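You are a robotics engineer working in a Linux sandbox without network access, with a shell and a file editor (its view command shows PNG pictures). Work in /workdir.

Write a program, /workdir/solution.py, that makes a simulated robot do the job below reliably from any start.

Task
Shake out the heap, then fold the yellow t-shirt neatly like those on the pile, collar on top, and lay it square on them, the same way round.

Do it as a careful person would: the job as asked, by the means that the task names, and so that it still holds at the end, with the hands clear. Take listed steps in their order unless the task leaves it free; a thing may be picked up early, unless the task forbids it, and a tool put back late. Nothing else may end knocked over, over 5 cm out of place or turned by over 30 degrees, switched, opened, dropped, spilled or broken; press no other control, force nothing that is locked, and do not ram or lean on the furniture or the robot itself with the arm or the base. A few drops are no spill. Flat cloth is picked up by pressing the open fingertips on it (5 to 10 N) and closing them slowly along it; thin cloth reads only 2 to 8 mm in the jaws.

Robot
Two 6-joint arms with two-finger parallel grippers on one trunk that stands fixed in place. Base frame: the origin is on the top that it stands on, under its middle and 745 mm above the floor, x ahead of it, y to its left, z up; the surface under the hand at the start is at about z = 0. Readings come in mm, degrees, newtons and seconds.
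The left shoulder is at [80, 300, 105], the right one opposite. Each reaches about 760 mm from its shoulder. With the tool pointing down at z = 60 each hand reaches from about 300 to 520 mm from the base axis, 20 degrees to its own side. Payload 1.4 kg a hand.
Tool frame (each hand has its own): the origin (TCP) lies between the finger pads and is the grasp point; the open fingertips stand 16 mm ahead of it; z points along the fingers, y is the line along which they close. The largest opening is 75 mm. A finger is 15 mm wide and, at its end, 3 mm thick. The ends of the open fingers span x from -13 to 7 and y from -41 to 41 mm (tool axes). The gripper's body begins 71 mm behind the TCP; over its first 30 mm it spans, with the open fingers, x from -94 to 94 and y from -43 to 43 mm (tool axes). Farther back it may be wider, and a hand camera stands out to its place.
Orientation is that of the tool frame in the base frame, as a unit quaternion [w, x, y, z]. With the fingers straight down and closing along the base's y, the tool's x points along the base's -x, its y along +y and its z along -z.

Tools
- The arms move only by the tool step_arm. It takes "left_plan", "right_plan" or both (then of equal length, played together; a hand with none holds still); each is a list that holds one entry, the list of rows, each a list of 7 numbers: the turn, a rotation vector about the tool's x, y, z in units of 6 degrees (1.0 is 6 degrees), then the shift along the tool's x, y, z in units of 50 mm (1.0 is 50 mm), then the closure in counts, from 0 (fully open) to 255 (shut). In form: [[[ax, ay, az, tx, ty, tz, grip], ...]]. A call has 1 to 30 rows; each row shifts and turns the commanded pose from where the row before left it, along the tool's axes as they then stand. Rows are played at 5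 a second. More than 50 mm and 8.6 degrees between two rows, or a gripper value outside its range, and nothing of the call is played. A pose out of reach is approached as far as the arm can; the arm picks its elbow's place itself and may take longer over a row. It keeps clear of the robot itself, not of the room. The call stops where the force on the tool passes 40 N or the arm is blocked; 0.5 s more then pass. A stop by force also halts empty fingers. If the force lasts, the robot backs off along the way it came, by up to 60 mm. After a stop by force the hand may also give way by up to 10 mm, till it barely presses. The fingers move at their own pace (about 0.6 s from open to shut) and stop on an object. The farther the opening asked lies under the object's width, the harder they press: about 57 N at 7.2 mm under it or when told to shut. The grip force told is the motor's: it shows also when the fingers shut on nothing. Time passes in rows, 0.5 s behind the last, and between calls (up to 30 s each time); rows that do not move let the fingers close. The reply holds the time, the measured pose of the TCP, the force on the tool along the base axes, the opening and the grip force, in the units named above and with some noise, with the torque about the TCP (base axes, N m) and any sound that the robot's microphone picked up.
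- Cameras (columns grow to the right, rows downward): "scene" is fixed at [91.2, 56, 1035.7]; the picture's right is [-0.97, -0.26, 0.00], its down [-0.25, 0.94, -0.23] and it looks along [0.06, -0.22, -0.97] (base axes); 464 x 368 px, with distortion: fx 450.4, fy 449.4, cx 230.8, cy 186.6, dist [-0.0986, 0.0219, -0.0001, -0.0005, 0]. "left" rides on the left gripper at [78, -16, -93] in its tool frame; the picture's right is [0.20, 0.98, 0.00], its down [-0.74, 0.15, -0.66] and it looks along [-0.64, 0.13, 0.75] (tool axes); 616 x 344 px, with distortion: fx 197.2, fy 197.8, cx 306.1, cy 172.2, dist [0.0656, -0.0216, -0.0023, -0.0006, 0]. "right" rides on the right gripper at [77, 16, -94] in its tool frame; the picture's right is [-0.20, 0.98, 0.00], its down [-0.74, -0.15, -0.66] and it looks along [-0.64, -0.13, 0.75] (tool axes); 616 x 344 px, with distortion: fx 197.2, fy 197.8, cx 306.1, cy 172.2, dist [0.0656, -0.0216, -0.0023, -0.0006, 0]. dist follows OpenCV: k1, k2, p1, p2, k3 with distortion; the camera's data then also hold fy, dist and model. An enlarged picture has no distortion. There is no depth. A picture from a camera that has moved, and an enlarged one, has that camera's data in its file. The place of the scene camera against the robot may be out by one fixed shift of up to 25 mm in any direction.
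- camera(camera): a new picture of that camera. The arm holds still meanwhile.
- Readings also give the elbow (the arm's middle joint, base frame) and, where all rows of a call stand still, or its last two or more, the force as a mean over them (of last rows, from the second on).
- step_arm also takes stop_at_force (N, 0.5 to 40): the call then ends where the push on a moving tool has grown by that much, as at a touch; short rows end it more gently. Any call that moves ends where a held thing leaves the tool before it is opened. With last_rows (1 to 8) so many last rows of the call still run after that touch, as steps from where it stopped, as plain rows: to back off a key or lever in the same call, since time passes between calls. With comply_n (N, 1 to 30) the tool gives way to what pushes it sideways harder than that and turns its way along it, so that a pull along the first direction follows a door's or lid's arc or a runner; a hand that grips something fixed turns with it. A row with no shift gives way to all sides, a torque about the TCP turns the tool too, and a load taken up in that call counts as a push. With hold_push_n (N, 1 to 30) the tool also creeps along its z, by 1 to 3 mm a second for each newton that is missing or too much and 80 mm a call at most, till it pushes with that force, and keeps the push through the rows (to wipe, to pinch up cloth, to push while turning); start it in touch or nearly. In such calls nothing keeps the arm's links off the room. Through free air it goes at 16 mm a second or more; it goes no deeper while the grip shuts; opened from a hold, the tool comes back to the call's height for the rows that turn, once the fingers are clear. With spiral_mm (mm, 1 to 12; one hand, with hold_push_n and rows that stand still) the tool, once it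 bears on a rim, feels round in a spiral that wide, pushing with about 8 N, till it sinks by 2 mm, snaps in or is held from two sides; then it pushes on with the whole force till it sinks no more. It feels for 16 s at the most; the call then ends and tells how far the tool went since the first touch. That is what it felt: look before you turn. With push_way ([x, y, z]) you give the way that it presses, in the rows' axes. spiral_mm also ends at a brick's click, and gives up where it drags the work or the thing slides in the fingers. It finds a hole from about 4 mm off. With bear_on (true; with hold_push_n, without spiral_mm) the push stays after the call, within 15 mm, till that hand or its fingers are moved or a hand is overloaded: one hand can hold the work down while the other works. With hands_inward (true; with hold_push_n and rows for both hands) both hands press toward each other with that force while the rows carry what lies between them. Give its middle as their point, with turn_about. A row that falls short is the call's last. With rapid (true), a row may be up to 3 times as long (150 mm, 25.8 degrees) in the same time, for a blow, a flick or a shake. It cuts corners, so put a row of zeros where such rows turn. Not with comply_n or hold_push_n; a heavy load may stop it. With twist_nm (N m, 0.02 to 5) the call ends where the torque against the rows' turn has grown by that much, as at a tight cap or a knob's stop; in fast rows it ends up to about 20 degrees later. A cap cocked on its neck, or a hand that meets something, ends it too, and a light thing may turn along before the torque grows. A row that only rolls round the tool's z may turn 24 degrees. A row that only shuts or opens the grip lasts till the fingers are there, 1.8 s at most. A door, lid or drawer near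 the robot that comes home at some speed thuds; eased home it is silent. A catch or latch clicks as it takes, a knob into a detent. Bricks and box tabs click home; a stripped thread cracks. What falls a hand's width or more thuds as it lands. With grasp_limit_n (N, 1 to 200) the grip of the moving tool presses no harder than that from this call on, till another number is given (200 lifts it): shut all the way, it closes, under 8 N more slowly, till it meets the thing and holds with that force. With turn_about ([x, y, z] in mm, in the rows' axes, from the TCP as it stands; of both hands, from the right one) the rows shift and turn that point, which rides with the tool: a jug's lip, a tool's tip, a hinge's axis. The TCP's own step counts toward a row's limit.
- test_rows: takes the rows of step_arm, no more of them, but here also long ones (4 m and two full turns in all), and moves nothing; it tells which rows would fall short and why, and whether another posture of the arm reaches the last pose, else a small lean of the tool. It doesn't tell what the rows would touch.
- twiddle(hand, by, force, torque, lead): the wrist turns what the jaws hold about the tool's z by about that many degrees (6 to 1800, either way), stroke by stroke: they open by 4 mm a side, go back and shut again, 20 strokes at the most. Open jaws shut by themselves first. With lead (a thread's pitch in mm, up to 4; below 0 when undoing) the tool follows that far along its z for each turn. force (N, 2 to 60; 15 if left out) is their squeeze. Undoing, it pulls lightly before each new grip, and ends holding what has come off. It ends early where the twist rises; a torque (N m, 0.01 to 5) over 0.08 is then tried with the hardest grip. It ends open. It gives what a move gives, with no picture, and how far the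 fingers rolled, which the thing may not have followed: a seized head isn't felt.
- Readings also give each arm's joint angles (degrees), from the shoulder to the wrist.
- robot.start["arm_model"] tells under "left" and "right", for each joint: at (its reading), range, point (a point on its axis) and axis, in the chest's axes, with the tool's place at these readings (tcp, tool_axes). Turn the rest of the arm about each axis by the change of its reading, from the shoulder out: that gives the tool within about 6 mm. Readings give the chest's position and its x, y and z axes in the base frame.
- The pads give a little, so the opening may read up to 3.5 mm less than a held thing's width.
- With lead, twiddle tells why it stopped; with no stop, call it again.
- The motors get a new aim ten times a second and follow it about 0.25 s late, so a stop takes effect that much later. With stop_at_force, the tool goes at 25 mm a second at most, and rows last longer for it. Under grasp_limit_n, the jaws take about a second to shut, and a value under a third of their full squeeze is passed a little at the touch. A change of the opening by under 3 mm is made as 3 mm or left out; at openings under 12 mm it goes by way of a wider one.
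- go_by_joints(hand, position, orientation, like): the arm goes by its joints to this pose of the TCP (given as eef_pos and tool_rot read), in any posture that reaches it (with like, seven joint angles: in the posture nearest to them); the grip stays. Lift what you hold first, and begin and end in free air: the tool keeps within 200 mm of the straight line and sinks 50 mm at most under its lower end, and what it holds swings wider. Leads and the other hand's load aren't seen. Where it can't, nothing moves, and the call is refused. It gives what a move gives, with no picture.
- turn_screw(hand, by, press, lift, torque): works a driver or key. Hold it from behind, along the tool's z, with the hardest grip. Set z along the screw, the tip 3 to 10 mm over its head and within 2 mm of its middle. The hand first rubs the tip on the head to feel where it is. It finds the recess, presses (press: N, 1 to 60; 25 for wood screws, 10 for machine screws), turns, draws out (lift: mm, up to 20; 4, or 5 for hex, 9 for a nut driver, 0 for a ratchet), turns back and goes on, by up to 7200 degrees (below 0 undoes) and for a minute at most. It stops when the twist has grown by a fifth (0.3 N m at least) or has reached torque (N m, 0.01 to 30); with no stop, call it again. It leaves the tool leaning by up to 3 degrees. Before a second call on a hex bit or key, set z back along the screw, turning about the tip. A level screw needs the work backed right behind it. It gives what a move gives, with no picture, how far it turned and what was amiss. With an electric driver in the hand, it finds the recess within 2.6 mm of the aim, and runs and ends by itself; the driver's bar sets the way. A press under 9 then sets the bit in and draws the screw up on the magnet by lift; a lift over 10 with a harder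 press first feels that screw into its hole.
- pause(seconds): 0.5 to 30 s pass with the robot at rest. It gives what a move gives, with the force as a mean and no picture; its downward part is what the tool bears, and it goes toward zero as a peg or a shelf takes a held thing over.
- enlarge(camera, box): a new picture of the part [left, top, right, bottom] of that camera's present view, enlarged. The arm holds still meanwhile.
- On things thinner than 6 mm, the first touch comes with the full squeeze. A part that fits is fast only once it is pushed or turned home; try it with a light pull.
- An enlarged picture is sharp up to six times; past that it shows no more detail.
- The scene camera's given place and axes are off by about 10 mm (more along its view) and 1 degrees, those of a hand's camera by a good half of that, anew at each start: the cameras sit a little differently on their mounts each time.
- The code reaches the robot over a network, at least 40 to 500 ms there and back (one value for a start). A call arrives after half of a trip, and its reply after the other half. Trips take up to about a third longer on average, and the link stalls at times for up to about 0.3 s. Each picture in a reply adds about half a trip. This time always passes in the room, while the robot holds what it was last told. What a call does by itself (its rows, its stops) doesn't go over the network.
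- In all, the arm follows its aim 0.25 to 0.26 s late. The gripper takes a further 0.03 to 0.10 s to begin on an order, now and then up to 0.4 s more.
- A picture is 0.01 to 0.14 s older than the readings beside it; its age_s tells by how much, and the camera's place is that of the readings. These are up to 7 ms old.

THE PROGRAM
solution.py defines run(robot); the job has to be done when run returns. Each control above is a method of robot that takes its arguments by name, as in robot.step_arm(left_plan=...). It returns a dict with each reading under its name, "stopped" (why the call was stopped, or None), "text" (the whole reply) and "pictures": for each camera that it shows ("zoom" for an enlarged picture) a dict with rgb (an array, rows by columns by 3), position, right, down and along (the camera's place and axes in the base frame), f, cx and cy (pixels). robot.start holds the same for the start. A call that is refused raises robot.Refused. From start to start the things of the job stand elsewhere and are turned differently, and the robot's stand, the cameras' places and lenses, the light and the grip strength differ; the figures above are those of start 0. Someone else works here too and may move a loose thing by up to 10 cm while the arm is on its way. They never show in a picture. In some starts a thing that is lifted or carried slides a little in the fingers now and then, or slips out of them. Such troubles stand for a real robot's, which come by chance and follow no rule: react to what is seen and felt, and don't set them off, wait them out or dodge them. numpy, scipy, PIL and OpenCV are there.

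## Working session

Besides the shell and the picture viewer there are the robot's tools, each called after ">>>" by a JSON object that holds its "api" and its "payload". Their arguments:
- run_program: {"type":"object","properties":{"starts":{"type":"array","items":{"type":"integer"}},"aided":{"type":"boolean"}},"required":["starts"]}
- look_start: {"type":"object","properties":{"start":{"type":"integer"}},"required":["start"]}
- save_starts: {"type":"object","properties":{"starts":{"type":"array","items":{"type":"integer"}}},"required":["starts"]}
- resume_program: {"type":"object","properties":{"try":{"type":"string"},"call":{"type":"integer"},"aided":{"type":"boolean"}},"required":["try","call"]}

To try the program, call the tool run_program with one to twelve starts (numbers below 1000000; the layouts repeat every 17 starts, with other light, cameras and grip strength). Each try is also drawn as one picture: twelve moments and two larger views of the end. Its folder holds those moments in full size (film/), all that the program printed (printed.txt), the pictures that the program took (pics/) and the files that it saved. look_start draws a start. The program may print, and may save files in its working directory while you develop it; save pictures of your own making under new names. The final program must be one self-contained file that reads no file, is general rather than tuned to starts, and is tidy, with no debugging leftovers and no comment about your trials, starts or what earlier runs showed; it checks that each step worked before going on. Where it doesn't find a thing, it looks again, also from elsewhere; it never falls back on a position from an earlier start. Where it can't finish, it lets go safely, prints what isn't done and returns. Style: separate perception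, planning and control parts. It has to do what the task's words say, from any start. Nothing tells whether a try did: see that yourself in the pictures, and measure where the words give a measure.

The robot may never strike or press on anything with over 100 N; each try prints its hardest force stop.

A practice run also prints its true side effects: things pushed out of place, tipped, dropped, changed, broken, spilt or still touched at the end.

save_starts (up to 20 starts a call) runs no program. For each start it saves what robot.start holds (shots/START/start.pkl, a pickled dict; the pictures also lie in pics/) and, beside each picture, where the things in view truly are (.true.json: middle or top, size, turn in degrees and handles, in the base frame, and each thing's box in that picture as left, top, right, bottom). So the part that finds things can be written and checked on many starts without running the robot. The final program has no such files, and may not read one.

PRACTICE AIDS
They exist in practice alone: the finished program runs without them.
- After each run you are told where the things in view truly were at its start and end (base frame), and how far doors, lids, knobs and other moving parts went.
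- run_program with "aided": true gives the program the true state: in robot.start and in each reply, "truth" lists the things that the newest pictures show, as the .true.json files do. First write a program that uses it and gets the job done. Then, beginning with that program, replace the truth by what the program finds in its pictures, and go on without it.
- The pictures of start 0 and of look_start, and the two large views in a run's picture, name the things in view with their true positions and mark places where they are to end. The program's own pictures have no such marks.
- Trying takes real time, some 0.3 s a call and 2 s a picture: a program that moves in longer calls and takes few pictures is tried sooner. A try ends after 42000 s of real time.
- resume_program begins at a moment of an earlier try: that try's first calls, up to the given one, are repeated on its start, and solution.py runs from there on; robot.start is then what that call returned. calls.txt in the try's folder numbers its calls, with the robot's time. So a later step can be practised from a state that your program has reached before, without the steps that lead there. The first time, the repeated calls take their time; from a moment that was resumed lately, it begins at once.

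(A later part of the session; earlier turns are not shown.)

```bash
cd /workdir && cat solution.py && cat src/j_job.py
```

```text
import sys; sys.path.insert(0,'/workdir/src')
from j_job import *
from dev import *
@guarded
def run(robot):
    s=start_no(); J=Job(robot); S=J.station
    robot.scene_probe=lambda name: robot.show('p'+robot.stage,TableMap([S.scene()]).rgb); dry(J)
    def stage(n,name): robot.stage,robot.name=n,name
    def laid(name):
        if 'tmp' in os.getcwd(): return
        with contextlib.suppress(Setback):
            S.stand_clear(J.pile_hand); robot.show(name,S.scene_map(yellow,60).rgb,[],[[],J.pile.place(FOLDED)])
    V['lean']=45 if s%17 in (0,1,5,12,3,4,6,16) else 22
    V['side']={} if s%17 in (3,6,10) else dict(sweep=210)
    robot.note('variant',V)
    J.prepare(); g=J.cell.open_side
    stage('0','cuff'); J.insist(J.hang_by_tips); S.survey(J.cloth,J.frame,9); J.locate(J.shape,J.frame)
    robot.probing=True; stage('1','hem'); fit=J.insist(J.hang_by_hem)
    if fit<.45: return
    S.survey(J.cloth,J.frame,7); J.locate(J.shape,J.frame)
    if J.cloth.flower is not None: stage('2','sidehang'); J.insist(J.fold_by_hanging); stage('3','side'); J.insist(J.fold_side,g,(1,-1))
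    else: stage('2','side'); J.insist(J.fold_side,g,[g]); stage('3','side'); J.insist(J.fold_side,-g,(1,-1))
    robot.probing=False; stage('3','tuck')
    for side in (g,-g):
        with contextlib.suppress(NoWay): J.insist(J.fold_side,side,(1,-1))
    robot.probing=True; stage('4','half'); J.insist(J.fold_across)
    J.fetch_pile(); stage('5','half')
    try: J.insist(J.lay_on); J.inspect(); laid('laid'); J.smooth(); J.inspect(); laid('laid')
    except Setback as e: robot.note('Setback',e)
    J.return_pile()
from h_moves import *
# =============================================================================
# The job
# =============================================================================

PACKET_TOP = PILE_TOP + 14.0


class Job:
    def __init__(self, robot):
        self.station = Station(robot)
        self.handler = Handler(self.station)
        self.arms, self.cell = self.station.arms, self.station.cell
        self.cloth = self.shape = self.frame = None
        self.pile_hand = self.pile_place = self.home = self.pile = None
        self.top = (pink, PILE_TOP)

    def prepare(self):
        self.pile_hand, glimpsed = self.station.spot_pile()
        self.cell.open_side = SIDE[self.pile_hand]
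        area, centre = patch_in(self.station.view_from_above(self.pile_hand, glimpsed), *self.top)
        self.pile_place = centre if area else glimpsed
        self.station.robot.note('pile at', glimpsed, area, centre)  # DEV
        self.station.calibrate(self.pile_place)

    def locate(self, shape, guess, shift=80, turn=25):
        """Looks at the shirt, which should have this shape, and tells how well it has."""
        self.cloth, self.shape = self.station.look(), shape
        self.frame, fit = match(self.cloth, shape, guess, shift, turn)
        self.station.robot.show(None, self.cloth.rgb, [], [self.cloth.outline, self.frame.place(shape)])  # DEV
        self.station.robot.note('located', self.station.robot.name, self.frame.origin, round(self.frame.heading, 1), round(fit, 2), self.cloth.area)  # DEV
        return fit

    def insist(self, step, *arguments):
        """Takes a step; where the fingers miss the cloth, looks again and repeats it."""
        for _ in range(3):
            try:
                return step(*arguments)
            except Missed as trouble:
                self.station.robot.note('Missed', trouble)  # DEV
                if self.frame:
                    self.locate(self.shape, self.frame, 110, 15)
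        return step(*arguments)

    def hang_by_tips(self):
        self.cloth, self.frame = self.station.look(), None
        self.handler.shake_out([outer_grips(self.cloth)], self.cloth, BY_CUFFS)
        return self.locate(pattern(end=295), Frame([480, 45 * self.cell.open_side], 180))

    def hang_by_hem(self):
        self.handler.shake_out([hem_grips(self.cloth, self.frame)], self.cloth, BY_HEM)
        return self.locate(pattern(), Frame([155, 0], BY_HEM.slant * self.cell.open_side))

    def fold_by_hanging(self):
        side, hands = self.cell.open_side, (self.pile_hand, OTHER[self.pile_hand])
        self.handler.shake_out([dict(zip(hands, fold_line_grips(self.cloth, self.frame, side, inset)))
                                for inset in (15, 24, 35, 50)], self.cloth, BY_SIDE._replace(**V['side']))
        return self.locate(pattern([-side]), Frame([325, 228 * side], -90 * side))

    def fold_side(self, side, folded):
        """Folds in what sticks out on one side, with both hands at once if they can."""
        moves = side_fold(self.cloth, self.frame, side)
        if not moves:
            return
        try:
            self.handler.carry(moves, self.cloth)
        except NoWay:
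            self.station.robot.note('one by one')  # DEV
            for move in moves:
                self.handler.carry([move], self.cloth)
        self.locate(pattern(folded), self.frame, 20, 5)

    def fold_across(self):
        drag = max(self.frame.place([[SHOULDER, SIDE_FOLD], [SHOULDER, -SIDE_FOLD]])[:, 0].max() - TABLE_DEPTH, 0)
        expected = Frame(self.frame.place([-drag, 0]), self.frame.heading)

        def aim():
            frame, fit = match(Cloth([self.station.scene_map()]), FOLDED[FOLDED[:, 0] > 325], expected, 50, 0)
            self.station.robot.note('aim', drag, fit, frame.place([SHOULDER, 0]) - expected.place([SHOULDER, 0]))  # DEV
            return (frame.place([SHOULDER, 0]) - expected.place([SHOULDER, 0])) * (fit > 0.6)

        self.handler.carry(cross_fold(self.cloth, self.frame, drag), self.cloth, 45.0, aim if drag else None)
        return self.locate(FOLDED, expected, 50, 10)

    def see_top(self, place):
        colour, z = self.top
        top = Cloth([TableMap([self.station.view_from_above(self.pile_hand, place)], z - 4)], colour)
        return top

    def find_pile(self, place):
        """The frame of the pile that stands near a place, seen from right above it."""
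        for _ in range(3):
            top = self.see_top(place)
            if np.linalg.norm(top.centre - place) < 30:
                break
            place = top.centre
        pile, fit = folded_frame(top)
        self.station.robot.show('pile', top.rgb, [top.flower], [top.outline, pile.place(FOLDED)])  # DEV
        self.station.robot.note('pile', pile.place(FOLDED_MIDDLE), round(pile.heading, 1), round(fit, 2), top.area, pile.local(top.flower), self.station.robot.things())  # DEV
        return pile

    def can_stack(self, pile):
        self.cell.pile = pile
        possible = any(carries(self.cell, self.arms.now, stacking(self.cloth, self.frame, pile), 45.0))
        self.cell.pile = None
        return possible

    def slide_pile(self, goal):
        self.cell.pile = None
        self.handler.slide(self.pile_hand, sliding(self.cell, self.pile_hand, self.pile, goal, self.top[1]))
        self.pile = goal

    def fetch_pile(self):
        """Slides the pile to where both hands reach it."""
        self.home = self.pile = self.find_pile(self.pile_place)
        for goal in itertools.islice(filter(self.can_stack, pile_places(self.cloth, self.pile)), 3):
            self.station.robot.note('goal', goal.place(FOLDED_MIDDLE), goal.heading)  # DEV
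            self.slide_pile(goal)
            self.pile = self.find_pile(goal.place(FOLDED_MIDDLE))
            if self.can_stack(self.pile):
                self.cell.pile = self.pile
                return
        raise NoWay("there is no place where both hands reach the pile")

    def inspect(self):
        self.station.park([OTHER[self.pile_hand]])
        top = self.see_top(self.pile.place(FOLDED_MIDDLE))
        self.station.robot.show('top', top.rgb, [], [top.outline, self.pile.place(FOLDED)])  # DEV
        self.station.robot.note('margins', margins(top, self.pile), top.flower is not None and self.pile.local(top.flower), self.station.robot.things())  # DEV
        return margins(top, self.pile)

    def lay_on(self):
        self.handler.carry(stacking(self.cloth, self.frame, self.pile), self.cloth, 45.0)
        self.top = (yellow, PACKET_TOP)

    def smooth(self):
        for side in (1, -1):
            spread = Spread(self.pile.place([SHOULDER - 62, 52 * side]), self.pile.way([1, 0.15 * side]), PACKET_TOP - 5)
            with contextlib.suppress(NoWay):
                self.handler.smooth(self.pile_hand, spread)

    def return_pile(self):
        """Slides the pile back to where it stood."""
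        middle = self.pile.local(self.see_top(self.pile.place(FOLDED_MIDDLE)).centre)
        for _ in range(3):
            self.slide_pile(self.home)
            self.pile = Frame(self.see_top(self.home.place(FOLDED_MIDDLE)).centre, self.home.heading, middle)
            self.station.robot.note('back', self.pile.origin - self.home.origin, self.station.robot.things())  # DEV
            if np.linalg.norm(self.pile.origin - self.home.origin) < 22:
                return
```

```bash
cd /workdir && cat src/i_plans.py
```

```text
from c_reach import *
from g_shirt import *
# =============================================================================
# Planning: grips, and the courses along which the cloth is carried
# =============================================================================
# A move is (grip, course); a course lists the fingertips' x, y and z and how far the cloth has been turned.

CORNER_INSET, OVERHANG, STROKE_ROOM = 20.0, 13.0, 25.0
TABLE_DEPTH = 497.0
V = dict(lean=45, depth=40, short=8)  # DEV
# Row by row as the fingers shut, the shares that are left of a grip's opening, sweep and roll.
CLOSING = np.array([(1, 1, 1), (0.85, 0.6, 0.4), (0.62, 0.35, 0.2), (0.4, 0.15, 0.05), (0.18, 0.03, 0), (0, 0.01, 0), (0, 0, 0)])
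ARC = np.array([(0.08, 0.3), (0.3, 0.62), (0.5, 0.7), (0.7, 0.6), (0.92, 0.22), (1.0, 0.0)])


class Grip:
    """A pinch whose fingertips come down on both sides of `point` and meet there."""
    sweep, dip, roll, level = 0.0, 0.0, 0.0, 0.0

    def __init__(self, point, outward, opening=42.0, slack=(-45, 45)):
        self.point, self.outward, self.opening, self.slack = np.asarray(point, float), unit(outward), opening, slack

    def spins(self, hand):
        heading = bearing(self.point - foot(hand))
        return [heading + wrap(bearing(self.outward) + quarter - heading) for quarter in (90, -90)]

    def sense(self, spin):
        return np.sign(direction(spin + 90) @ self.outward)

    def choices(self, cell, hand, spin):
        sense = self.sense(spin)
        return cell.choices(hand, at_height(self.point, self.level), spin, self.slack, [-sense * (self.dip + self.roll)],
                            stroke=(sense * self.sweep, sense * self.roll))

    def closing(self, closed, more_dip=0.0):
        """The poses from where the open fingers come down to where they are shut."""
        sense = self.sense(closed[3])
        poses = stroked(np.tile(closed, (len(CLOSING), 1)), sense * self.sweep * CLOSING[:, 1:2],
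                        sense * (self.roll * CLOSING[:, 2:] - more_dip))
        return poses + self.sweep * np.radians(self.dip + more_dip) * CLOSING[:, :1] * UP


class Scoop(Grip):
    """A grip that takes all layers at an edge: one finger holds them down, the other sweeps in along the table.

    The hand dips towards the sweeping finger, and rolls farther that way as friction bends the wrist back.
    """
    roll = 6.0

    def __init__(self, edge, outward, layers, depth, slack=(-36, 36)):
        super().__init__(edge - depth * unit(outward), outward, depth + 11.0, slack)
        self.sweep, self.dip = self.opening / 2, 0.5 + min(np.degrees(0.7 * layers / self.opening), 4.5)


class Spread(Grip):
    """A scoop in reverse: one finger holds the cloth down, the other strokes it flat towards its edge."""
    dip = -5.0

    def __init__(self, point, outward, level):
        super().__init__(point, outward, 70.0, (-18, 18))
        self.sweep, self.level = self.opening / 2, level


def by_hand(grips):
    return dict(zip(SIDE, sorted(grips, key=lambda grip: -grip.point[1])))


def outer_grips(cloth):
    """Grips at the sharp tips that stick out farthest to the left and to the right."""
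    tips = cloth.tips(45)
    tips = sorted(tips[:max(sum(share < 0.345 for _, _, share in tips), 2)], key=lambda tip: tip[0][1])
    return by_hand(Grip(point - 11 * outward, outward) for point, outward, _ in (tips[0], tips[-1]))


def hem_grips(cloth, frame):
    grips, tips = [], [tip[0] for tip in cloth.tips(25)]
    for side in (1, -1):
        corner, outward = frame.place([0, side * HALF_WIDTH]), frame.way([-1, side])
        near = [tip for tip in tips if np.linalg.norm(tip - corner) < 28]
        corner = near[0] if near else cloth.edge(corner, outward)
        down, aside = frame.way([-1, 0]), frame.way([0, side])
        flank = cloth.edge(corner - 22 * down, aside, 3.0)
        grips.append(Scoop(cloth.edge(flank - 12 * aside, down, 3.0), down, 2, 21.0, (9 * side, -27 * side)))
    return by_hand(grips)


def fold_line_grips(cloth, frame, side, inset):
    """Grips at the hem and at the shoulder, on the line along which that side is folded."""
    up = frame.way([1, 0])
    hem = cloth.edge(frame.place([0, side * (SIDE_FOLD - 2)]), -up, 3.0)
    shoulder = cloth.edge(frame.place([407, side * (SIDE_FOLD + 10)]), up, 3.0)
    return Scoop(hem, -up, 2, 22.0), Grip(shoulder - inset * up, frame.way([-0.35, side]))


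def fold_over(grip, target, z):
    """The move that carries a grip over the line halfway to its target."""
    share, rise = ARC.T[:, :, None]
    way = target - grip.point
    return grip, np.hstack([grip.point + share * way, rise * np.linalg.norm(way) / 2 + share * z, 0 * share])


def side_fold(cloth, frame, side):
    """The moves that fold in what lies beyond one side's fold line, at the sleeve and nearest to the hem."""
    (u, v), outward, moves = (frame.local(cloth.outline) * [1, side]).T, frame.way([0, side]), []
    for upper in (True, False):
        zone = u > CROSS_FOLD + 15 if upper else u < CROSS_FOLD - 45
        reach = v[zone].max(initial=0)
        overhang = reach - SIDE_FOLD
        if overhang > (OVERHANG if upper else OVERHANG / 2):
            tip = u[zone & (v > reach - min(40, 0.4 * overhang))]
            at = (tip.min() + tip.max()) / 2
            edge = cloth.edge(frame.place([at if upper else min(at, tip.min() + 22), side * reach]), outward)
            grip = Scoop(edge, outward, 2, np.clip(0.35 * overhang, 20, 26))
            held = frame.local(grip.point)
            line = min(SIDE_FOLD + 2, side * held[1] - 18) if upper else SIDE_FOLD - 6
            moves.append(fold_over(grip, frame.place([held[0], 2 * side * line - held[1]]), 13.0))
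    return moves


def end_grips(cloth, frame, end, way, layers, depth, slack):
    """Grips at both corners of the folded shirt's end that lies at about u = `end` and faces `way` (1, -1) along u."""
    grips, outward = [], frame.way([way, 0])
    for side in (1, -1):
        flank = frame.local(cloth.edge(frame.place([end - 35 * way, side * SIDE_FOLD]), frame.way([0, side])))[1]
        v = side * (np.clip(side * flank, SIDE_FOLD - 12, SIDE_FOLD + 12) - CORNER_INSET)
        grips.append(Scoop(cloth.edge(frame.place([end, v]), outward), outward, layers, depth, side * way * np.array([-27, slack])))
    return grips


def cross_fold(cloth, frame, drag):
    """The moves that lay the hem over to the shoulders; lifting it high first draws the shirt nearer by about `drag`."""
    grips, moves, up = end_grips(cloth, frame, 0.0, -1, 4, 27.0, 63), [], frame.way([1, 0])
    held = frame.local([grip.point for grip in grips])
    shoulders = [cloth.edge(frame.place([SHOULDER, side * (SIDE_FOLD - CORNER_INSET)]), up) for side in (1, -1)]
    end = (SHOULDER if drag else frame.local(shoulders)[:, 0].mean()) - V['short']
    for grip, (u, v) in zip(grips, held):
        course = fold_over(grip, frame.place([end - 27.0, 1.04 * (v - held[:, 1].mean())]), 17.0)[1]
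        if drag:
            top = np.interp(drag, [0, 5, 60, 105], [120, 150, 200, 235])
            lift = [(*frame.place([u + ahead, v]), share * top, 0) for ahead, share in ((14, 0.35), (26, 0.7), (34, 1.0))]
            course = np.vstack([lift, course[2:] - [*(drag * up), 0, 0]])
        moves.append((grip, course))
    return moves


def stacking(cloth, frame, pile):
    """The moves that lift the folded shirt by its shoulders and hem and lay it on the pile, its other face up."""
    grips, moves = end_grips(cloth, frame, SHOULDER, 1, 7, V['depth'], 45), []
    held = frame.local([grip.point for grip in grips])
    middle, turn = held.mean(0), wrap(pile.heading + 180 - frame.heading)
    lift = [(*frame.place(middle - [back, 0]), z, 0) for back, z in ((8, 35), (55, 125), (90, 270))]
    lay = [(*pile.place([middle[0] - back, 0]), PILE_TOP + z, turn)
           for back, z in ((200, 220), (200, 212), (200, 204), (196, 160), (125, 105), (50, 50), (0, 14))]
    course = np.vstack([lift, np.linspace(lift[-1], lay[0], 5)[1:-1], lay])
    for grip, (u, v) in zip(grips, held - middle):
        offsets = [turned([flip * u, 1.02 * v], frame.heading + angle)
                   for flip, angle in zip(np.linspace(1, -1, len(course)), course[:, 3])]
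        moves.append((grip, course + np.pad(offsets, ((0, 0), (0, 2)))))
    return moves


def sequence(*stages):
    return {hand: [stage[hand] for stage in stages] for hand in stages[0]}


def pinches(cell, now, grips):
    """For each way round of the hands, the poses in which they can make their grips, as (cost, poses), cheapest first."""
    ways = [[(hand, grip.choices(cell, hand, spin)) for spin in grip.spins(hand)] for hand, grip in grips.items()]
    return [cell.matches(dict(choices), now) for choices in itertools.product(*ways)]


def approach(cell, now, poses, height=135.0):
    """Legs that bring the hands to a little above these poses."""
    for rise in (60, 40):
        up = cell.rows({**now, **poses}, {hand: [p + rise * UP] for hand, p in poses.items()}, (), 80, 20)
        legs = up and cell.route(now, {hand: up[hand][-1] for hand in poses}, height)
        if legs:
            return legs
    raise NoWay(f"no clear path for the {' and '.join(poses)} hand")


def along_course(hand, closed, end, course):
    """Poses along a course, changing evenly from the one at the pinch to the one at its end."""
    travel = np.cumsum(np.linalg.norm(np.diff(np.vstack([closed[:3], course[:, :3]]), axis=0), axis=1))
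    total, poses = course[-1, 3], []
    for (*point, turn), share in zip(course[:-1], travel / travel[-1]):
        heading = bearing(point[:2] - foot(hand))
        spin = (1 - share) * (closed[3] + turn) + share * (end[3] + turn - total)
        lean = (1 - share) * turned(closed[4:], turn) + share * turned(end[4:], turn - total)
        poses.append([*point, np.clip(spin, heading - 104, heading + 104), *lean])
    return np.vstack([on_tips(poses), end])


def leaving(held, way, opening):
    """The poses of a hand that has opened towards one side, has stroked on that way, and has risen."""
    closing = tool_axes(held)[:, 1]
    ahead = np.r_[np.sign(closing[:2] @ way) * closing[:2], np.zeros(4)]
    return held + opening * (np.c_[[0.5, 0.96, 1.08]] * ahead + abs(closing[2]) / 2 * UP) + np.c_[[1.0, 1.5, 46.0]] * UP


def carries(cell, now, moves, pace):
    """Ways to make one move, or two at once, best first, as (grips, poses at the pinch, paths, courses) by hand."""
    options = []
    for hands in itertools.permutations(SIDE, len(moves)):
        grips, courses = (dict(zip(hands, part)) for part in zip(*moves))
        for found in pinches(cell, now, grips):
            for cost, closed in found[:21:20]:
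                choices = {}
                for hand, (*tip, turn) in ((hand, courses[hand][-1]) for hand in hands):
                    sense = grips[hand].sense(closed[hand][3])
                    cants = sense * np.array([48, 34, 18, 0, -18, -36])
                    choices[hand] = cell.choices(hand, np.array(tip), closed[hand][3] + turn, (-27, 27), cants,
                                                 V['lean'] * turned(grips[hand].outward, turn), (-sense * STROKE_ROOM, 0.0))
                options += [(cost + more, grips, courses, closed, end) for more, end in cell.matches(choices, now)[:1]]
    for cost, grips, courses, closed, end in sorted(options, key=lambda option: option[0])[:4]:
        keys = {hand: along_course(hand, closed[hand], end[hand], courses[hand]) for hand in grips}
        paths = cell.rows({**now, **closed}, keys, [-1], pace, 15)
        cell.last_cost = cost  # DEV
        if paths:
            yield grips, closed, paths, courses


# =============================================================================
# Planning: holding the shirt up and laying it out
# =============================================================================

HANG_HEIGHT = 455.0


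class Lay(NamedTuple):
    """How cloth that hangs `length` from the hands is laid out; y and slant count towards the pile's side."""
    length: float
    x: float
    y: float
    stroke: float
    slant: float = 0.0
    shakes: int = 0
    sweep: float = 50.0
    pace: float = 55.0
    widest: float = 0.0


BY_CUFFS = Lay(280, 220, 20, stroke=120, shakes=2, pace=70, widest=490)
BY_HEM = Lay(400, 175, 0, stroke=170, slant=5.0)
BY_SIDE = Lay(228, 240, 12, stroke=150, sweep=140)


def holding(hand, xy, z, spin, under_shelf):
    """A pose for holding cloth: the higher and farther out it is, the more the tool leans."""
    heading, radius = bearing(xy - foot(hand)), np.linalg.norm(xy - foot(hand))
    lean = np.interp(z, [0, 140, 330, 460], [np.interp(radius, [160, 280, 520, 650], [-12, 16, 16, 45]), 45, 85, 100])
    if under_shelf:
        heading = np.interp(z, [200, 400], [heading, SIDE[hand] * np.interp(xy[1] * SIDE[hand], [-50, 120], [-15, 20])])
    roll = np.interp(z, [100, 350], [100, 70])
    return on_tips([*xy, z, heading + np.clip(spin - heading, -roll, roll), *(lean * direction(heading))])


class Hang:
    """Both hands holding the cloth, their fingertips `span` apart."""

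    def __init__(self, cell, span, spins):
        self.cell, self.span, self.spins = cell, span, spins

    def pair(self, middle, z, turn=0.0):
        return {hand: holding(hand, middle + side * self.span / 2 * direction(90 + turn), z, self.spins[hand] + turn,
                              side != self.cell.open_side) for hand, side in SIDE.items()}

    def aside(self, widest=0.0):
        """The y of the hands' middle that keeps them from under the shelf."""
        return self.cell.open_side * max(widest / 2 - 118, self.span / 2 - 110)

    def aloft(self, x, z, widest=0.0):
        return self.pair([x, self.aside(widest)], z)

    def laying(self, now, lay):
        """Paths that shake the cloth, lower its edge to the table, and lay it out by drawing the hands back."""
        side = self.cell.open_side
        shaking = [self.aloft(575, z) for z in (max(lay.length, 370), 460) * lay.shakes]
        for more, inward in ((0, 0), (15, 0), (15, 15), (30, 15), (50, 25), (80, 35)):
            x, stages = lay.x + more, []
            for ahead, z in ((620, max(lay.length + 35, 400)), (620, lay.length + 14), (620 - lay.sweep, lay.length - 18),
                             (min(x + 200, 600 - lay.sweep), 158), (x + 55, 42), (x, 4)):
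                y = lay.y - inward + (ahead - x) * np.tan(np.radians(lay.slant))
                stages.append(self.pair([ahead, side * (max(y, side * self.aside()) if z > 295 else y)], z, side * lay.slant))
            paths = self.cell.rows(now, sequence(*shaking, *stages), (), [120] * len(shaking) + [25, 40, 35] + [lay.pace] * 3, 24)
            if paths:
                return paths
        raise Setback("no way to lay the shirt down")


def lifts(cell, now, grips, widest):
    """Ways to hold the cloth up by two grips, best first, as (grips, poses at the pinch, paths, hang)."""
    between = grips["left"].point - grips["right"].point
    middle, turn = grips["left"].point - between / 2, wrap(90 - bearing(between))
    options = []
    for found in pinches(cell, now, grips):
        ranked = []
        for cost, closed in found:
            spins = {hand: np.clip(closed[hand][3] + turn, -35 * side - 85, -35 * side + 85) for hand, side in SIDE.items()}
            ranked.append((cost + sum(((spins[hand] - closed[hand][3] - turn) / 60)**2 for hand in SIDE), closed, spins))
        options += sorted(ranked, key=lambda option: option[0])[:25:8]
    for _, closed, spins in sorted(options, key=lambda option: option[0])[:8]:
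        hang = Hang(cell, max(np.linalg.norm(between) + (-15 if widest else 16), 180), spins)
        raised = {hand: p + 55 * UP for hand, p in closed.items()}
        for x, z in ((480, 255), (410, 145)):
            places = np.linspace([*middle, 55, -turn], [x, middle[1] / 2, z, -turn / 3], 2 + int(abs(turn) / 40))[1:]
            stages = [hang.pair(place[:2], *place[2:]) for place in places]
            paths = cell.rows(closed, sequence(raised, *stages, hang.aloft(535, 330), hang.aloft(565, HANG_HEIGHT, widest)),
                              (), 85, 22)
            if paths:
                yield grips, closed, paths, hang


# =============================================================================
# Planning: poses for looking and for being seen
# =============================================================================

PILE_RADIUS = 150.0


def park_pose(hand):
    return pose([450.0, 310.0 * SIDE[hand]], 120.0, 0.0, 68.0)


def showing_pose(cell, hand, tip, lean_bearing, camera, other):
    """A pose that shows the fingertips to the camera past the gripper's body, or None."""
    heading = bearing(tip[:2] - foot(hand))
    grid = np.array([(heading + spin, heading + way, size) for spin in range(-90, 91, 30) for way in range(-160, 161, 20)
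                     for size in range(30, 81, 8)])
    poses = on_tips(np.c_[np.tile(tip, (len(grid), 1)), grid[:, 0], (grid[:, 2] * direction(grid[:, 1])).T])
    sight = np.einsum("nij,i->nj", tool_axes(poses), unit(camera - tip))
    clear = np.degrees(np.arccos(-sight[:, 2])) > np.where(sight[:, 0] < -0.2, 62, 50)
    lowest = (cell.obstacle(hand, poses)[0][:, 3:8, 2] - BALL_RADII[3:8]).min(1)
    fine = clear & (lowest > tip[2] + 25) & (cell.strain(hand, poses, other) < 0.5)
    fine &= cell.strain(hand, poses - 65 * UP, other) < 0.5
    cost = grid[:, 2] / 20 + abs(grid[:, 1] - heading - lean_bearing) / 50 + abs(grid[:, 0] - heading) / 120
    return poses[fine][cost[fine].argmin()] if fine.any() else None


def camera_angles(cell, hand, poses, points):
    """For each pose, the lines from the hand's camera to the points, and how far down and aside they lie in its view."""
    sights = points - cell.obstacle(hand, poses)[0][:, None, CAMERA_BALL]
    x, y, z = np.moveaxis(sights @ tool_axes(poses), -1, 0)
    return sights, np.degrees(np.arctan2(0.2 * SIDE[hand] * y - x, z)), np.degrees(np.arctan2(abs(y), np.hypot(x, z)))


def viewing_poses(cell, hand, point, radius, other):
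    """Poses in which the hand's camera has a circle in view beyond the fingertips, the steepest view first."""
    heading = bearing(point - foot(hand))
    grid = np.reshape(np.meshgrid(range(-150, 101, 50), range(-150, 151, 50), (170, 230, 290, 350), range(-90, 91, 45),
                                  range(0, 61, 15), range(-30, 31, 15)), (6, -1)).T
    poses = np.c_[point + turned(grid[:, :2], heading), grid[:, 2], heading + grid[:, 3], turned(grid[:, 4:], heading)]
    poses = poses[cell.strain(hand, poses, other) < 0.2]
    sights, down, aside = camera_angles(cell, hand, poses, at_height(point + radius * direction(np.arange(0, 360, 45)).T, PILE_TOP))
    beyond = np.maximum.reduce([2 * (2 - down), down - 42, aside - 44, 0 * down]).max(1)
    middle = sights.mean(1)
    return poses[np.argsort(np.hypot(*middle[:, :2].T) / -middle[:, 2] + beyond / 8)][:30:3]


def survey_poses(cell, hand, now, points, outward, count):
    """A tour of poses, as unlike as can be, from which the hand's camera looks down on a corner of the shirt's edge."""
    poses = np.random.default_rng(0).uniform([130, -220, 80, -105, -45, -45], [570, 360, 190, 105, 45, 45], (8000, 6))
    poses[:, 1] *= SIDE[hand]
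    poses[:, 3] += np.degrees(np.arctan2(*(poses[:, :2] - foot(hand)).T[::-1]))
    poses = poses[cell.strain(hand, poses, cell.obstacle(OTHER[hand], now[OTHER[hand]])) == 0]
    sights, down, aside = camera_angles(cell, hand, poses, points)
    shown = (down > 2) & (down < np.where(aside > 28, 75, 35)) & (aside < 52)
    shown &= np.linalg.norm(sights, axis=-1) < -2.2 * sights[..., 2]
    worth = np.linalg.eigvalsh(np.einsum("np,pi,pj->nij", shown, outward[:, :2], outward[:, :2])) @ [1.0, 0.1]
    poses = poses[np.argsort(-worth)[:np.clip((worth > 12).sum(), 60, 300)]]
    angles = joint_angles(hand, poses[:, :3], tool_axes(poses))[0]
    apart, chosen, tour = cdist(angles, angles), [0], [0]
    while len(chosen) < count:
        chosen.append(apart[chosen].min(0).argmax())
    while len(tour) < count:
        tour.append(min(set(chosen) - set(tour), key=apart[tour[-1]].item))
    return poses[tour]


# =============================================================================
# Planning: sliding the pile
# =============================================================================

BOARD = np.array([270.0, 220.0])


def pile_places(cloth, pile):
    """Places beside the folded shirt to which the pile could be slid, best first."""
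    side = np.sign(pile.place(FOLDED_MIDDLE)[1] - cloth.centre[1])
    heading = pile.heading - np.clip(wrap(pile.heading + 4, 180), -24, 24)
    corners = FOLDED_MIDDLE + BOARD / 2 * [[1, 1], [1, -1], [-1, 1], [-1, -1]]
    for turn, ahead, room in itertools.product((0, 15, -15), (0, 30, -30), (25, 60)):
        x = 390 + 25 * direction(heading)[0] + ahead
        breadth = abs(Frame([x, 0], heading + turn, FOLDED_MIDDLE).place(corners)[:, 1]).max()
        yield Frame([x, side * ((cloth.outline[:, 1] * side).max() + breadth + room)], heading + turn, FOLDED_MIDDLE)


def sliding(cell, hand, start, goal, z):
    """Poses that press on the pile's middle and take it from one frame to another, round the front of the arm's foot."""
    first, last = start.place(FOLDED_MIDDLE), goal.place(FOLDED_MIDDLE)
    outer = max(first, last, key=lambda point: abs(point[1]))
    corner = [np.clip(290.0, outer[0], max(first[0], last[0])), outer[1]]
    travel = np.r_[0, np.cumsum(np.linalg.norm(np.diff([first, corner, last], axis=0), axis=1) + 1e-6)]
    shares = np.linspace(0, 1, 2 + int(travel[-1] / 45))
    points = resample(np.array([first, corner, last]), np.interp(shares * travel[-1], travel, range(3)))
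    turn, options = wrap(goal.heading - start.heading), []
    for spin in bearing(points.mean(0) - foot(hand)) + np.arange(-60, 61, 30):
        found = [cell.choices(hand, np.array([*point, z]), spin + (share - 0.5) * turn) for point, share in zip(points, shares)]
        if all(len(poses) for poses, _ in found):
            options.append((sum(costs[0] for _, costs in found), np.array([poses[0, 0] for poses, _ in found])))
    if not options:
        raise NoWay("no way to slide the pile")
    keys = min(options, key=lambda option: option[0])[1]
    rows = np.r_[0, np.cumsum(spacing({hand: keys}, 22.0, 6.0) + 1e-6)]
    ticks = np.r_[0.0, 0.08, 0.16, 0.28, 0.5, np.linspace(min(1, rows[-1]), rows[-1], 1 + int(rows[-1]))]
    return resample(keys, np.interp(ticks, rows, range(len(keys))))
```

```bash
cd /workdir && cat src/h_moves.py src/e_arms.py src/a_head.py src/dev.py
```

```text
from f_station import *
# =============================================================================
# Control: handling the cloth and the pile
# =============================================================================

EMPTY_GAP, ONE_LAYER_GAP = 0.4, 1.0
PILE_PRESS = 20.0


def stiffness(hand, point):
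    """How many newtons the fingertips press for each mm that they are aimed below the table."""
    return np.interp(np.linalg.norm(point[:2] - foot(hand)), [170, 260, 350, 450, 560], [4.5, 2.8, 2.4, 1.8, 1.0])


class Handler:
    """Pinches cloth, and hangs, lays and carries it; slides the pile."""

    def __init__(self, station):
        self.station, self.arms, self.cell = station, station.arms, station.cell

    def empty(self, hands, least=EMPTY_GAP):
        return [hand for hand in hands if self.arms.gap(hand) < least]

    def press(self, poses, force, opening=None):
        """Sets the fingertips down at these poses, pressing with about that force."""
        arms, stiff = self.arms, {hand: stiffness(hand, p) for hand, p in poses.items()}
        paths = {hand: np.vstack([arms.now[hand], (arms.now[hand] + p) / 2, p + np.c_[[14, 5, 2 - force / stiff[hand]]] * UP])
                 for hand, p in poses.items()}
        for _ in range(4):
            with contextlib.suppress(Bumped):
                arms.play(paths, opening)
            amiss = {hand: force - arms.force(hand)[2] for hand in poses}
            paths = {hand: arms.now[hand] - np.c_[[0, min(0.8 * lack / stiff[hand], 6)]] * UP
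                     for hand, lack in amiss.items() if not -10 < lack < 4}
            if not paths:
                return

    def hover(self, poses, opening, height=135.0):
        """Brings the hands over these poses."""
        for paths in approach(self.cell, self.arms.now, poses, height):
            self.arms.play(paths, opening)

    def pinch(self, grips, closed):
        """Closes the fingers along the table; a hand that stays empty tries once more, farther in."""
        arms, hands = self.arms, list(grips)
        paths = {hand: grip.closing(closed[hand]) for hand, grip in grips.items()}
        opening = {hand: grip.opening for hand, grip in grips.items()}
        middle = np.mean([grip.point for grip in grips.values()], 0)
        for force in (12.0, 15.0):
            landing = {hand: paths[hand][0] for hand in hands}
            if force > 12:
                arms.grip({hand: 12.0 for hand in hands})
                self.station.rise(hands, 25.0)
                self.hover(landing, opening, 0.0)
            self.press(landing, force)
            arms.play({hand: paths[hand] - landing[hand] + arms.now[hand] for hand in hands},
                      {hand: opening[hand] * CLOSING[1:, 0] for hand in hands})
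            for hand in hands:
                grip, lag = grips[hand], (arms.measured(hand) - arms.now[hand])[:2] @ grips[hand].outward
                self.station.robot.note('pinched', hand, type(grip).__name__, round(grip.opening), 'lag', round(lag, 1), 'gap', arms.gap(hand), tips_of(arms.measured(hand)) - np.r_[grip.point, 0])  # DEV
                inward = 6 * unit(middle - grip.point) - 6 * grip.outward
                paths[hand] = grip.closing(closed[hand] + np.r_[inward, np.zeros(4)], np.clip((10 - lag) / 3.3, -3, 4) * (grip.dip > 0))
                opening[hand] += 10.0
            hands = self.empty(hands, ONE_LAYER_GAP)
            if not hands:
                return
        if self.empty(hands):
            self.let_go({hand: grip.outward for hand, grip in grips.items()})
            raise Missed("the fingers did not catch the cloth")

    def take(self, ways, cloth):
        """Makes the pinch of the first of these ways that the hands can get to, and gives that way."""
        for way in ways:
            grips, closed = way[:2]
            try:
                self.hover({hand: grip.closing(closed[hand])[0] for hand, grip in grips.items()},
                           {hand: grip.opening for hand, grip in grips.items()})
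            except NoWay:
                continue
            if cloth.has_left(TableMap([self.station.scene()])):
                raise Missed("the shirt has been moved")
            self.station.robot.note('take', closed, {h: p[-1] for h, p in way[2].items()})  # DEV
            self.pinch(grips, closed)
            self.station.robot.probe('pinched', closed)  # DEV
            return way
        raise NoWay("the hands cannot get to the cloth")

    def let_go(self, ways):
        """Opens the fingers so that only the one on the given side moves, strokes the cloth down that way, and lifts them."""
        arms = self.arms
        slipped = self.empty(ways)  # DEV
        self.station.robot.probe('held', ways, True)  # DEV
        for opening in (48, 34, 20, 8):
            keys = {hand: leaving(arms.now[hand], way, opening) for hand, way in ways.items()}
            opened = {hand: np.linspace(arms.now[hand], poses[0], 4) for hand, poses in keys.items()}
            paths = self.cell.rows({**arms.now, **{hand: poses[0] for hand, poses in keys.items()}},
                                   {hand: poses[1:] for hand, poses in keys.items()}, (), 22.0, 20.0)
            if paths and self.cell.worst_strain(arms.now, opened) < 1.3:
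                break
        arms.play(opened, {hand: max(opening, 30) * np.array([0.4, 0.75, 1.0]) + arms.gap(hand) for hand in ways})
        self.station.robot.note('opened', opening, slipped)  # DEV
        self.station.robot.probe('opened', ways)  # DEV
        if paths:
            arms.play(paths)
        else:
            self.station.rise(ways)

    def carry(self, moves, cloth, pace=40.0, aim=None):
        """Makes one move, or two at once; `aim`, called where they are highest, tells by how much to shift their end."""
        _, _, paths, courses = self.take(carries(self.cell, self.arms.now, moves, pace), cloth)
        if aim:
            top = sum(tips_of(path)[:, 2] for path in paths.values()).argmax() + 1
            self.arms.play({hand: path[:top] for hand, path in paths.items()})
            self.station.robot.probe('top', paths)  # DEV
            shift = np.r_[aim(), np.zeros(4)]
            for share in (1.0, 0.5, 0.0):
                rest = {hand: path[top:] + np.c_[np.minimum(np.linspace(0.3, 2, len(path) - top), 1)] * share * shift
                        for hand, path in paths.items()}
                rest = self.cell.rows(self.arms.now, rest, (), 1.5 * pace, 20)
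                if rest:
                    break
            paths = rest or {hand: path[top - 1:] for hand, path in paths.items()}
        self.arms.play(paths)
        self.let_go({hand: unit(course[-1, :2] - course[-2, :2]) for hand, course in courses.items()})

    def smooth(self, hand, spread):
        for _, shut in sorted(itertools.chain(*pinches(self.cell, self.arms.now, {hand: spread})), key=lambda way: way[0])[:1]:
            path = spread.closing(shut[hand])[::-1]
            self.hover({hand: path[0]}, {hand: 0.0})
            self.press({hand: path[0]}, 7.0)
            self.arms.play({hand: self.arms.now[hand] + np.linspace(0, path[-1] - path[0], 7)},
                           {hand: np.linspace(0, spread.opening, 7)[1:]})
            self.station.robot.probe('spread', [hand])  # DEV
            self.station.rise([hand])

    def stretch(self, hang, widest):
        """Draws the raised hands apart until the cloth is taut."""
        hang.span = widest
        self.arms.move(sequence(hang.aloft(565, HANG_HEIGHT)), pace=10, stop_at_force=7)
        left, right = (tips_of(self.arms.measured(hand)) for hand in SIDE)
        hang.span = np.linalg.norm(left - right) - 12

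    def shake_out(self, pairs, cloth, lay):
        """Holds the cloth up by the first pair of grips that can be made, shakes it and lays it out."""
        ways = (way for grips in pairs for way in lifts(self.cell, self.arms.now, grips, lay.widest))
        _, _, paths, hang = self.take(ways, cloth)
        self.arms.play(paths)
        if lay.widest:
            self.stretch(hang, lay.widest)
        self.station.robot.note('span', hang.span)  # DEV
        self.arms.play(hang.laying(self.arms.now, lay))
        self.let_go({hand: direction(lay.stroke * side) for hand, side in SIDE.items()})

    def slide(self, hand, path):
        """Presses the open fingers on the pile and takes it along the path, making up for the arm's give."""
        arms = self.arms
        self.station.travel({hand: path[0] + 60 * UP}, 190, {hand: OPEN})
        arms.play({hand: np.linspace(arms.now[hand], path[0], 4)})
        arms.play({hand: np.vstack([np.tile(path[0], (7, 1)), path])}, hold_push_n=PILE_PRESS)
        for _ in range(2):
            lag = path[-1, :2] - arms.measured(hand)[:2]
            if np.linalg.norm(lag) > 10:
                self.push_by(hand, lag)
        self.push_by(hand, arms.measured(hand)[:2] - arms.now[hand][:2])
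        self.station.rise([hand], 65.0)
        arms.settle(hand)

    def push_by(self, hand, shift):
        shares = np.linspace(0, 1, 2 + int(np.linalg.norm(shift) / 15))[:, None]
        self.arms.play({hand: self.arms.now[hand] + shares * np.r_[shift, np.zeros(4)]}, hold_push_n=PILE_PRESS)
from c_reach import *
# =============================================================================
# Control: the arms
# =============================================================================


class Arms:
    """Keeps the commanded poses of both hands and plays planned paths."""

    def __init__(self, robot):
        self.robot = robot
        self.cell = Cell()
        self.reading = robot.start
        self.aim = {hand: self.read(hand) for hand in SIDE}
        self.now = {hand: self.true_pose(hand, self.aim[hand], 0.0) for hand in SIDE}
        self.opening = {hand: OPEN for hand in SIDE}

    def read(self, hand):
        """The TCP and the tool's axes as the motors tell them."""
        return (np.array(self.reading[hand + "_eef_pos"]),
                Rotation.from_quat(self.reading[hand + "_tool_rot"], scalar_first=True).as_matrix())

    def true_pose(self, hand, tool, near_spin):
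        return pose_from_axes(*offset_tool(hand, *tool, self.cell.offsets[hand]), near_spin)

    def measured(self, hand):
        return self.true_pose(hand, self.read(hand), self.now[hand][3])

    def set_offsets(self, offsets):
        self.cell.offsets = offsets
        self.now = {hand: self.true_pose(hand, self.aim[hand], self.now[hand][3]) for hand in SIDE}

    def gap(self, hand):
        return self.reading[hand + "_finger_gap"]

    def force(self, hand):
        return np.array(self.reading[hand + "_contact_force"])

    def move(self, keys, pace=70.0, firm=(), opening=None, turn_pace=20.0, **options):
        """Moves the hands through their key poses, `pace` mm a row."""
        paths = self.cell.rows(self.now, keys, firm, pace, turn_pace)
        if paths is None:
            raise NoWay(f"no clear path for the {' and '.join(keys)} hand")
        self.play(paths, opening, **options)

    def play(self, paths, opening=None, **options):
        """Plays paths that begin at the present poses; `opening` gives a hand one opening, or one a row."""
        count = len(next(iter(paths.values()))) - 1
        gaps = {hand: np.broadcast_to((opening or {}).get(hand, self.opening[hand]), count) for hand in paths}
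        done, restarts = 0, 0
        while done < count:
            part = {hand: np.vstack([self.now[hand], path[done + 1:done + 25]]) for hand, path in paths.items()}
            played, trouble = self.send(part, {hand: gaps[hand][done:done + 24] for hand in paths}, options)
            done += played
            if trouble and "left the tool" in trouble and restarts < 5:
                restarts += 1
            elif trouble and "stop_at_force" in options:
                return
            elif trouble and "out of reach" in trouble and restarts < 5:
                restarts, done = restarts + 1, done + 1
            elif trouble:
                raise (Bumped if "force" in trouble else Setback)(trouble)

    def send(self, paths, gaps, options):
        """One call of step_arm: gives the number of rows that were played in full, and what cut it short."""
        cuts = np.ceil(spacing(paths, 140.0, 18.0) * 0.8 + 1e-6)
        for path in paths.values():
            turns = Rotation.from_matrix(tool_axes(path))
            cuts = np.maximum.reduce([cuts, np.ceil(np.degrees((turns[:-1].inv() * turns[1:]).magnitude()) / 23.5),
                                      np.ceil(np.linalg.norm(np.diff(path[:, :3], axis=0), axis=1) / 140.0)])
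        cuts = cuts[np.cumsum(cuts) <= 30]
        ticks = np.interp(np.arange(cuts.sum() + 1), np.r_[0, np.cumsum(cuts)], np.arange(len(cuts) + 1))
        rows, aims = {}, {}
        for hand, path in paths.items():
            path = resample(path, ticks)
            points, axes = offset_tool(hand, path[:, :3], tool_axes(path), -self.cell.offsets[hand])
            points[0], axes[0] = self.aim[hand]
            aims[hand], turns = (points[-1], axes[-1]), Rotation.from_matrix(axes)
            rows[hand] = np.c_[(turns[:-1].inv() * turns[1:]).as_rotvec(degrees=True) / 6.0,
                               turns[:-1].inv().apply(np.diff(points, axis=0)) / 50.0,
                               np.round(255 * (1 - np.clip(gaps[hand][ticks[:-1].astype(int)] / OPEN, 0, 1)))]
        every = np.vstack(list(rows.values()))
        if np.linalg.norm(every[:, :3], axis=1).max() > 1.42 or np.linalg.norm(every[:, 3:6], axis=1).max() > 0.99:
            options = dict(options, rapid=True)
        self.reading = self.robot.step_arm(**{hand + "_plan": [part.tolist()] for hand, part in rows.items()}, **options)
        short = [line for line in self.reading["text"].splitlines() if "out of reach" in line]
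        trouble = self.reading["stopped"] or (short[0] if short else None)
        played = len(cuts)
        if trouble:
            row = re.search(r"row (\d+)", trouble)
            played = int(ticks[min(int(row.group(1)), len(ticks) - 1) - 1]) if row else played - 1
        for hand, path in paths.items():
            self.aim[hand] = self.read(hand) if trouble else aims[hand]
            self.now[hand] = self.measured(hand) if trouble else path[played].copy()
            self.opening[hand] = float(gaps[hand][min(played, len(cuts) - 1)])
        return played, trouble

    def grip(self, opening, **options):
        self.play({hand: np.tile(self.now[hand], (2, 1)) for hand in opening}, opening, **options)

    def settle(self, hand):
        """Sets the robot's aim to the pose kept here, from which it has crept while pushing."""
        tcp, axes = self.aim[hand]
        try:
            self.reading = self.robot.go_by_joints(
                hand=hand, position=tcp.tolist(), orientation=Rotation.from_matrix(axes).as_quat(scalar_first=True).tolist(),
                like=self.reading[hand + "_joint angles"])
        except self.robot.Refused as refusal:
            self.robot.note('refused', refusal)  # DEV
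            self.aim[hand] = (self.read(hand)[0], axes)
            self.now[hand] = self.true_pose(hand, self.aim[hand], self.now[hand][3])
"""Shake out a heaped t-shirt, fold it, and lay it on the pile of folded shirts.

Lengths are in mm and angles in degrees, in the robot's base frame.
"""
import contextlib
import itertools
import re
from typing import NamedTuple

import cv2
import numpy as np
from scipy import ndimage
from scipy.optimize import least_squares
from scipy.spatial.distance import cdist
from scipy.spatial.transform import Rotation

SIDE = {"left": 1.0, "right": -1.0}
OTHER = {"left": "right", "right": "left"}


class Setback(Exception):
    """A step did not have the effect that it should have had."""


class NoWay(Setback):
    """A step was not begun, because the arms cannot make it."""


class Missed(Setback):
    """The fingers came up empty, and the cloth lies as before."""


class Bumped(Setback):
    """A move was stopped by force."""


def unit(v):
    v = np.asarray(v, float)
    return v / max(np.linalg.norm(v), 1e-9)


def direction(angle):
    return np.array([np.cos(np.radians(angle)), np.sin(np.radians(angle))])


def bearing(v):
    return float(np.degrees(np.arctan2(v[1], v[0])))


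def wrap(angle, period=360.0):
    return (angle + period / 2) % period - period / 2


def turned(points, angle):
    c, s = direction(angle)
    return np.asarray(points, float) @ np.array([[c, s], [-s, c]])
import os,time,json,pickle,sys,traceback
import numpy as np
np.set_printoptions(precision=1,suppress=True,linewidth=220)
def start_no():
    import re
    return int(re.search(r'start(\d+)',os.getcwd()).group(1))
class Log:
    """wraps robot: logs every call to log.txt"""
    def __init__(s,robot):
        s._r=robot; s.start=robot.start; s.Refused=robot.Refused; s.t0=time.time(); s.n=0; s.f=open('log.txt','w'); s.truth=robot.start.get('truth'); s.recs=open('recs.pkl','wb')
    def note(s,*a):
        print('#',*a,file=s.f,flush=True)
    def keep(s,*a):
        with open('keep.pkl','ab') as f: pickle.dump((s.n,)+a,f)
    def show(s,name,rgb,marks=(),lines=()):
        import cv2
        name=name or s.name
        im=np.ascontiguousarray(rgb[120:,420:1380][::-1,::-1,::-1]); cv2.imwrite(f'map_{s.n:03d}_{name}.png',im)
        with open('maps.pkl','ab') as f: pickle.dump((f'map_{s.n:03d}_{name}.png',marks,lines,s.truth),f)
    probing=False; name='x'
    def things(s): return things(s)
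    def probe(s,name,hands,scene=False):
        if not s.probing: return
        import cv2
        for h in hands:
            im=s.camera(camera=h)['pictures'][h]['rgb']; cv2.imwrite(f'probe_{s.stage}_{name}_{h}.jpg',im[...,::-1])
        if scene: s.scene_probe(name)
    def __getattr__(s,name):
        fn=getattr(s._r,name)
        def call(**kw):
            r=fn(**kw); s.n+=1
            o=f"{s.n} {name} real={time.time()-s.t0:.0f} t={r.get('time_s')} "+' '.join(f'{k}={len(v[0]) if k.endswith("plan") else v}' for k,v in kw.items())
            for h in ('left','right'):
                if h+'_plan' in kw and h+'_eef_pos' in r:
                    o+=f" | {h[0]} {np.round(r[h+'_eef_pos'],1).tolist()} F={np.round(r[h+'_contact_force']).astype(int).tolist()} gap={r[h+'_finger_gap']}"
            if r.get('stopped'): o+=' STOP '+r['stopped'][:90]
            ex=[l for l in r['text'].split('\n') if not l.startswith(('left_','right_','left joints','right joints','hardest','stops so','chest','time_s','taken','stopped')) and 'times' not in l]
            if ex: o+=' TEXT '+'; '.join(ex)
            if r.get('truth') and r.get('pictures'):
                s.truth=r['truth']
                for t in r['truth']:
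                    if 'yellow' in t['name']: o+=f" TRUE own={np.array(t['own_corners']).astype(int).tolist()} neck={np.array(t['neck']).astype(int).tolist()} open={t['lies_open']} top={t['top_z']}"
            print(o,file=s.f,flush=True)
            pickle.dump((s.n,name,kw,{k:v for k,v in r.items() if k!='pictures'}),s.recs); s.recs.flush()
            return r
        return call
    def shirt(s):
        return [t for t in s.truth if 'yellow' in t['name']][0]
def guarded(fn):
    def run(robot):
        r=Log(robot)
        try: fn(r)
        except Exception: r.note(traceback.format_exc())
        print(' '*2500)
    return run
def stream(f):
    f=open(f,'rb'); o=[]
    while True:
        try:o.append(pickle.load(f))
        except EOFError: return o
def dry(J):
    """in a dry run, the looks give a made-up shirt near the expected place"""
    if 'tmp' not in os.getcwd(): return
    sys.path.insert(0,'/workdir/tmp'); import lm,j_job as j
    rng=np.random.default_rng(start_no()); g=lm.side_of(start_no())
    t=[t for t in J.station.robot.start['truth'] if 'pink' in t['name']] or [dict(centre=[55,583],yaw=-104)]; home=j.Frame(np.array(t[0]['centre'][:2]),t[0]['yaw']+90,j.FOLDED_MIDDLE)
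    def jog(F,k=1): return j.Frame(F.place([200,0])+rng.normal(0,8*k,2),F.heading+rng.normal(0,2.5*k),[200,0])
    def locate(points,guess,*a):
        name=J.station.robot.name; J.shape=points
        J.station.park(); J.frame=jog(guess,.2 if a else 1); J.cloth=lm.synth(points if np.ptp(points[:,0])<350 else j.pattern([k for k in (1,-1) if (points[:,1]*k).max()<120]),J.frame,g>0 and name=='hem'); J.station.robot.note('located',name); return .95
    def see_top(place):
        J.station.view_from_above(J.pile_hand,place); return lm.synth(j.FOLDED,jog(J.pile) if J.pile else home,True)
    J.station.robot.scene_probe=lambda n:0; j.match=lambda c,p,guess,*a:(jog(guess),.9)
    J.locate=locate; J.see_top=see_top; j.Cloth.has_left=lambda *a:False; j.Calibration.add_survey=lambda *a:0
    import f_station; j.patch_in=f_station.patch_in=lambda v,*a:(2e4*(v.position[1]*g>0),home.place(j.FOLDED_MIDDLE))
def things(robot):
    return [(t['name'][7:10],*t['centre'][:2],t.get('yaw',t.get('top_z'))) for t in robot.truth or []]
```

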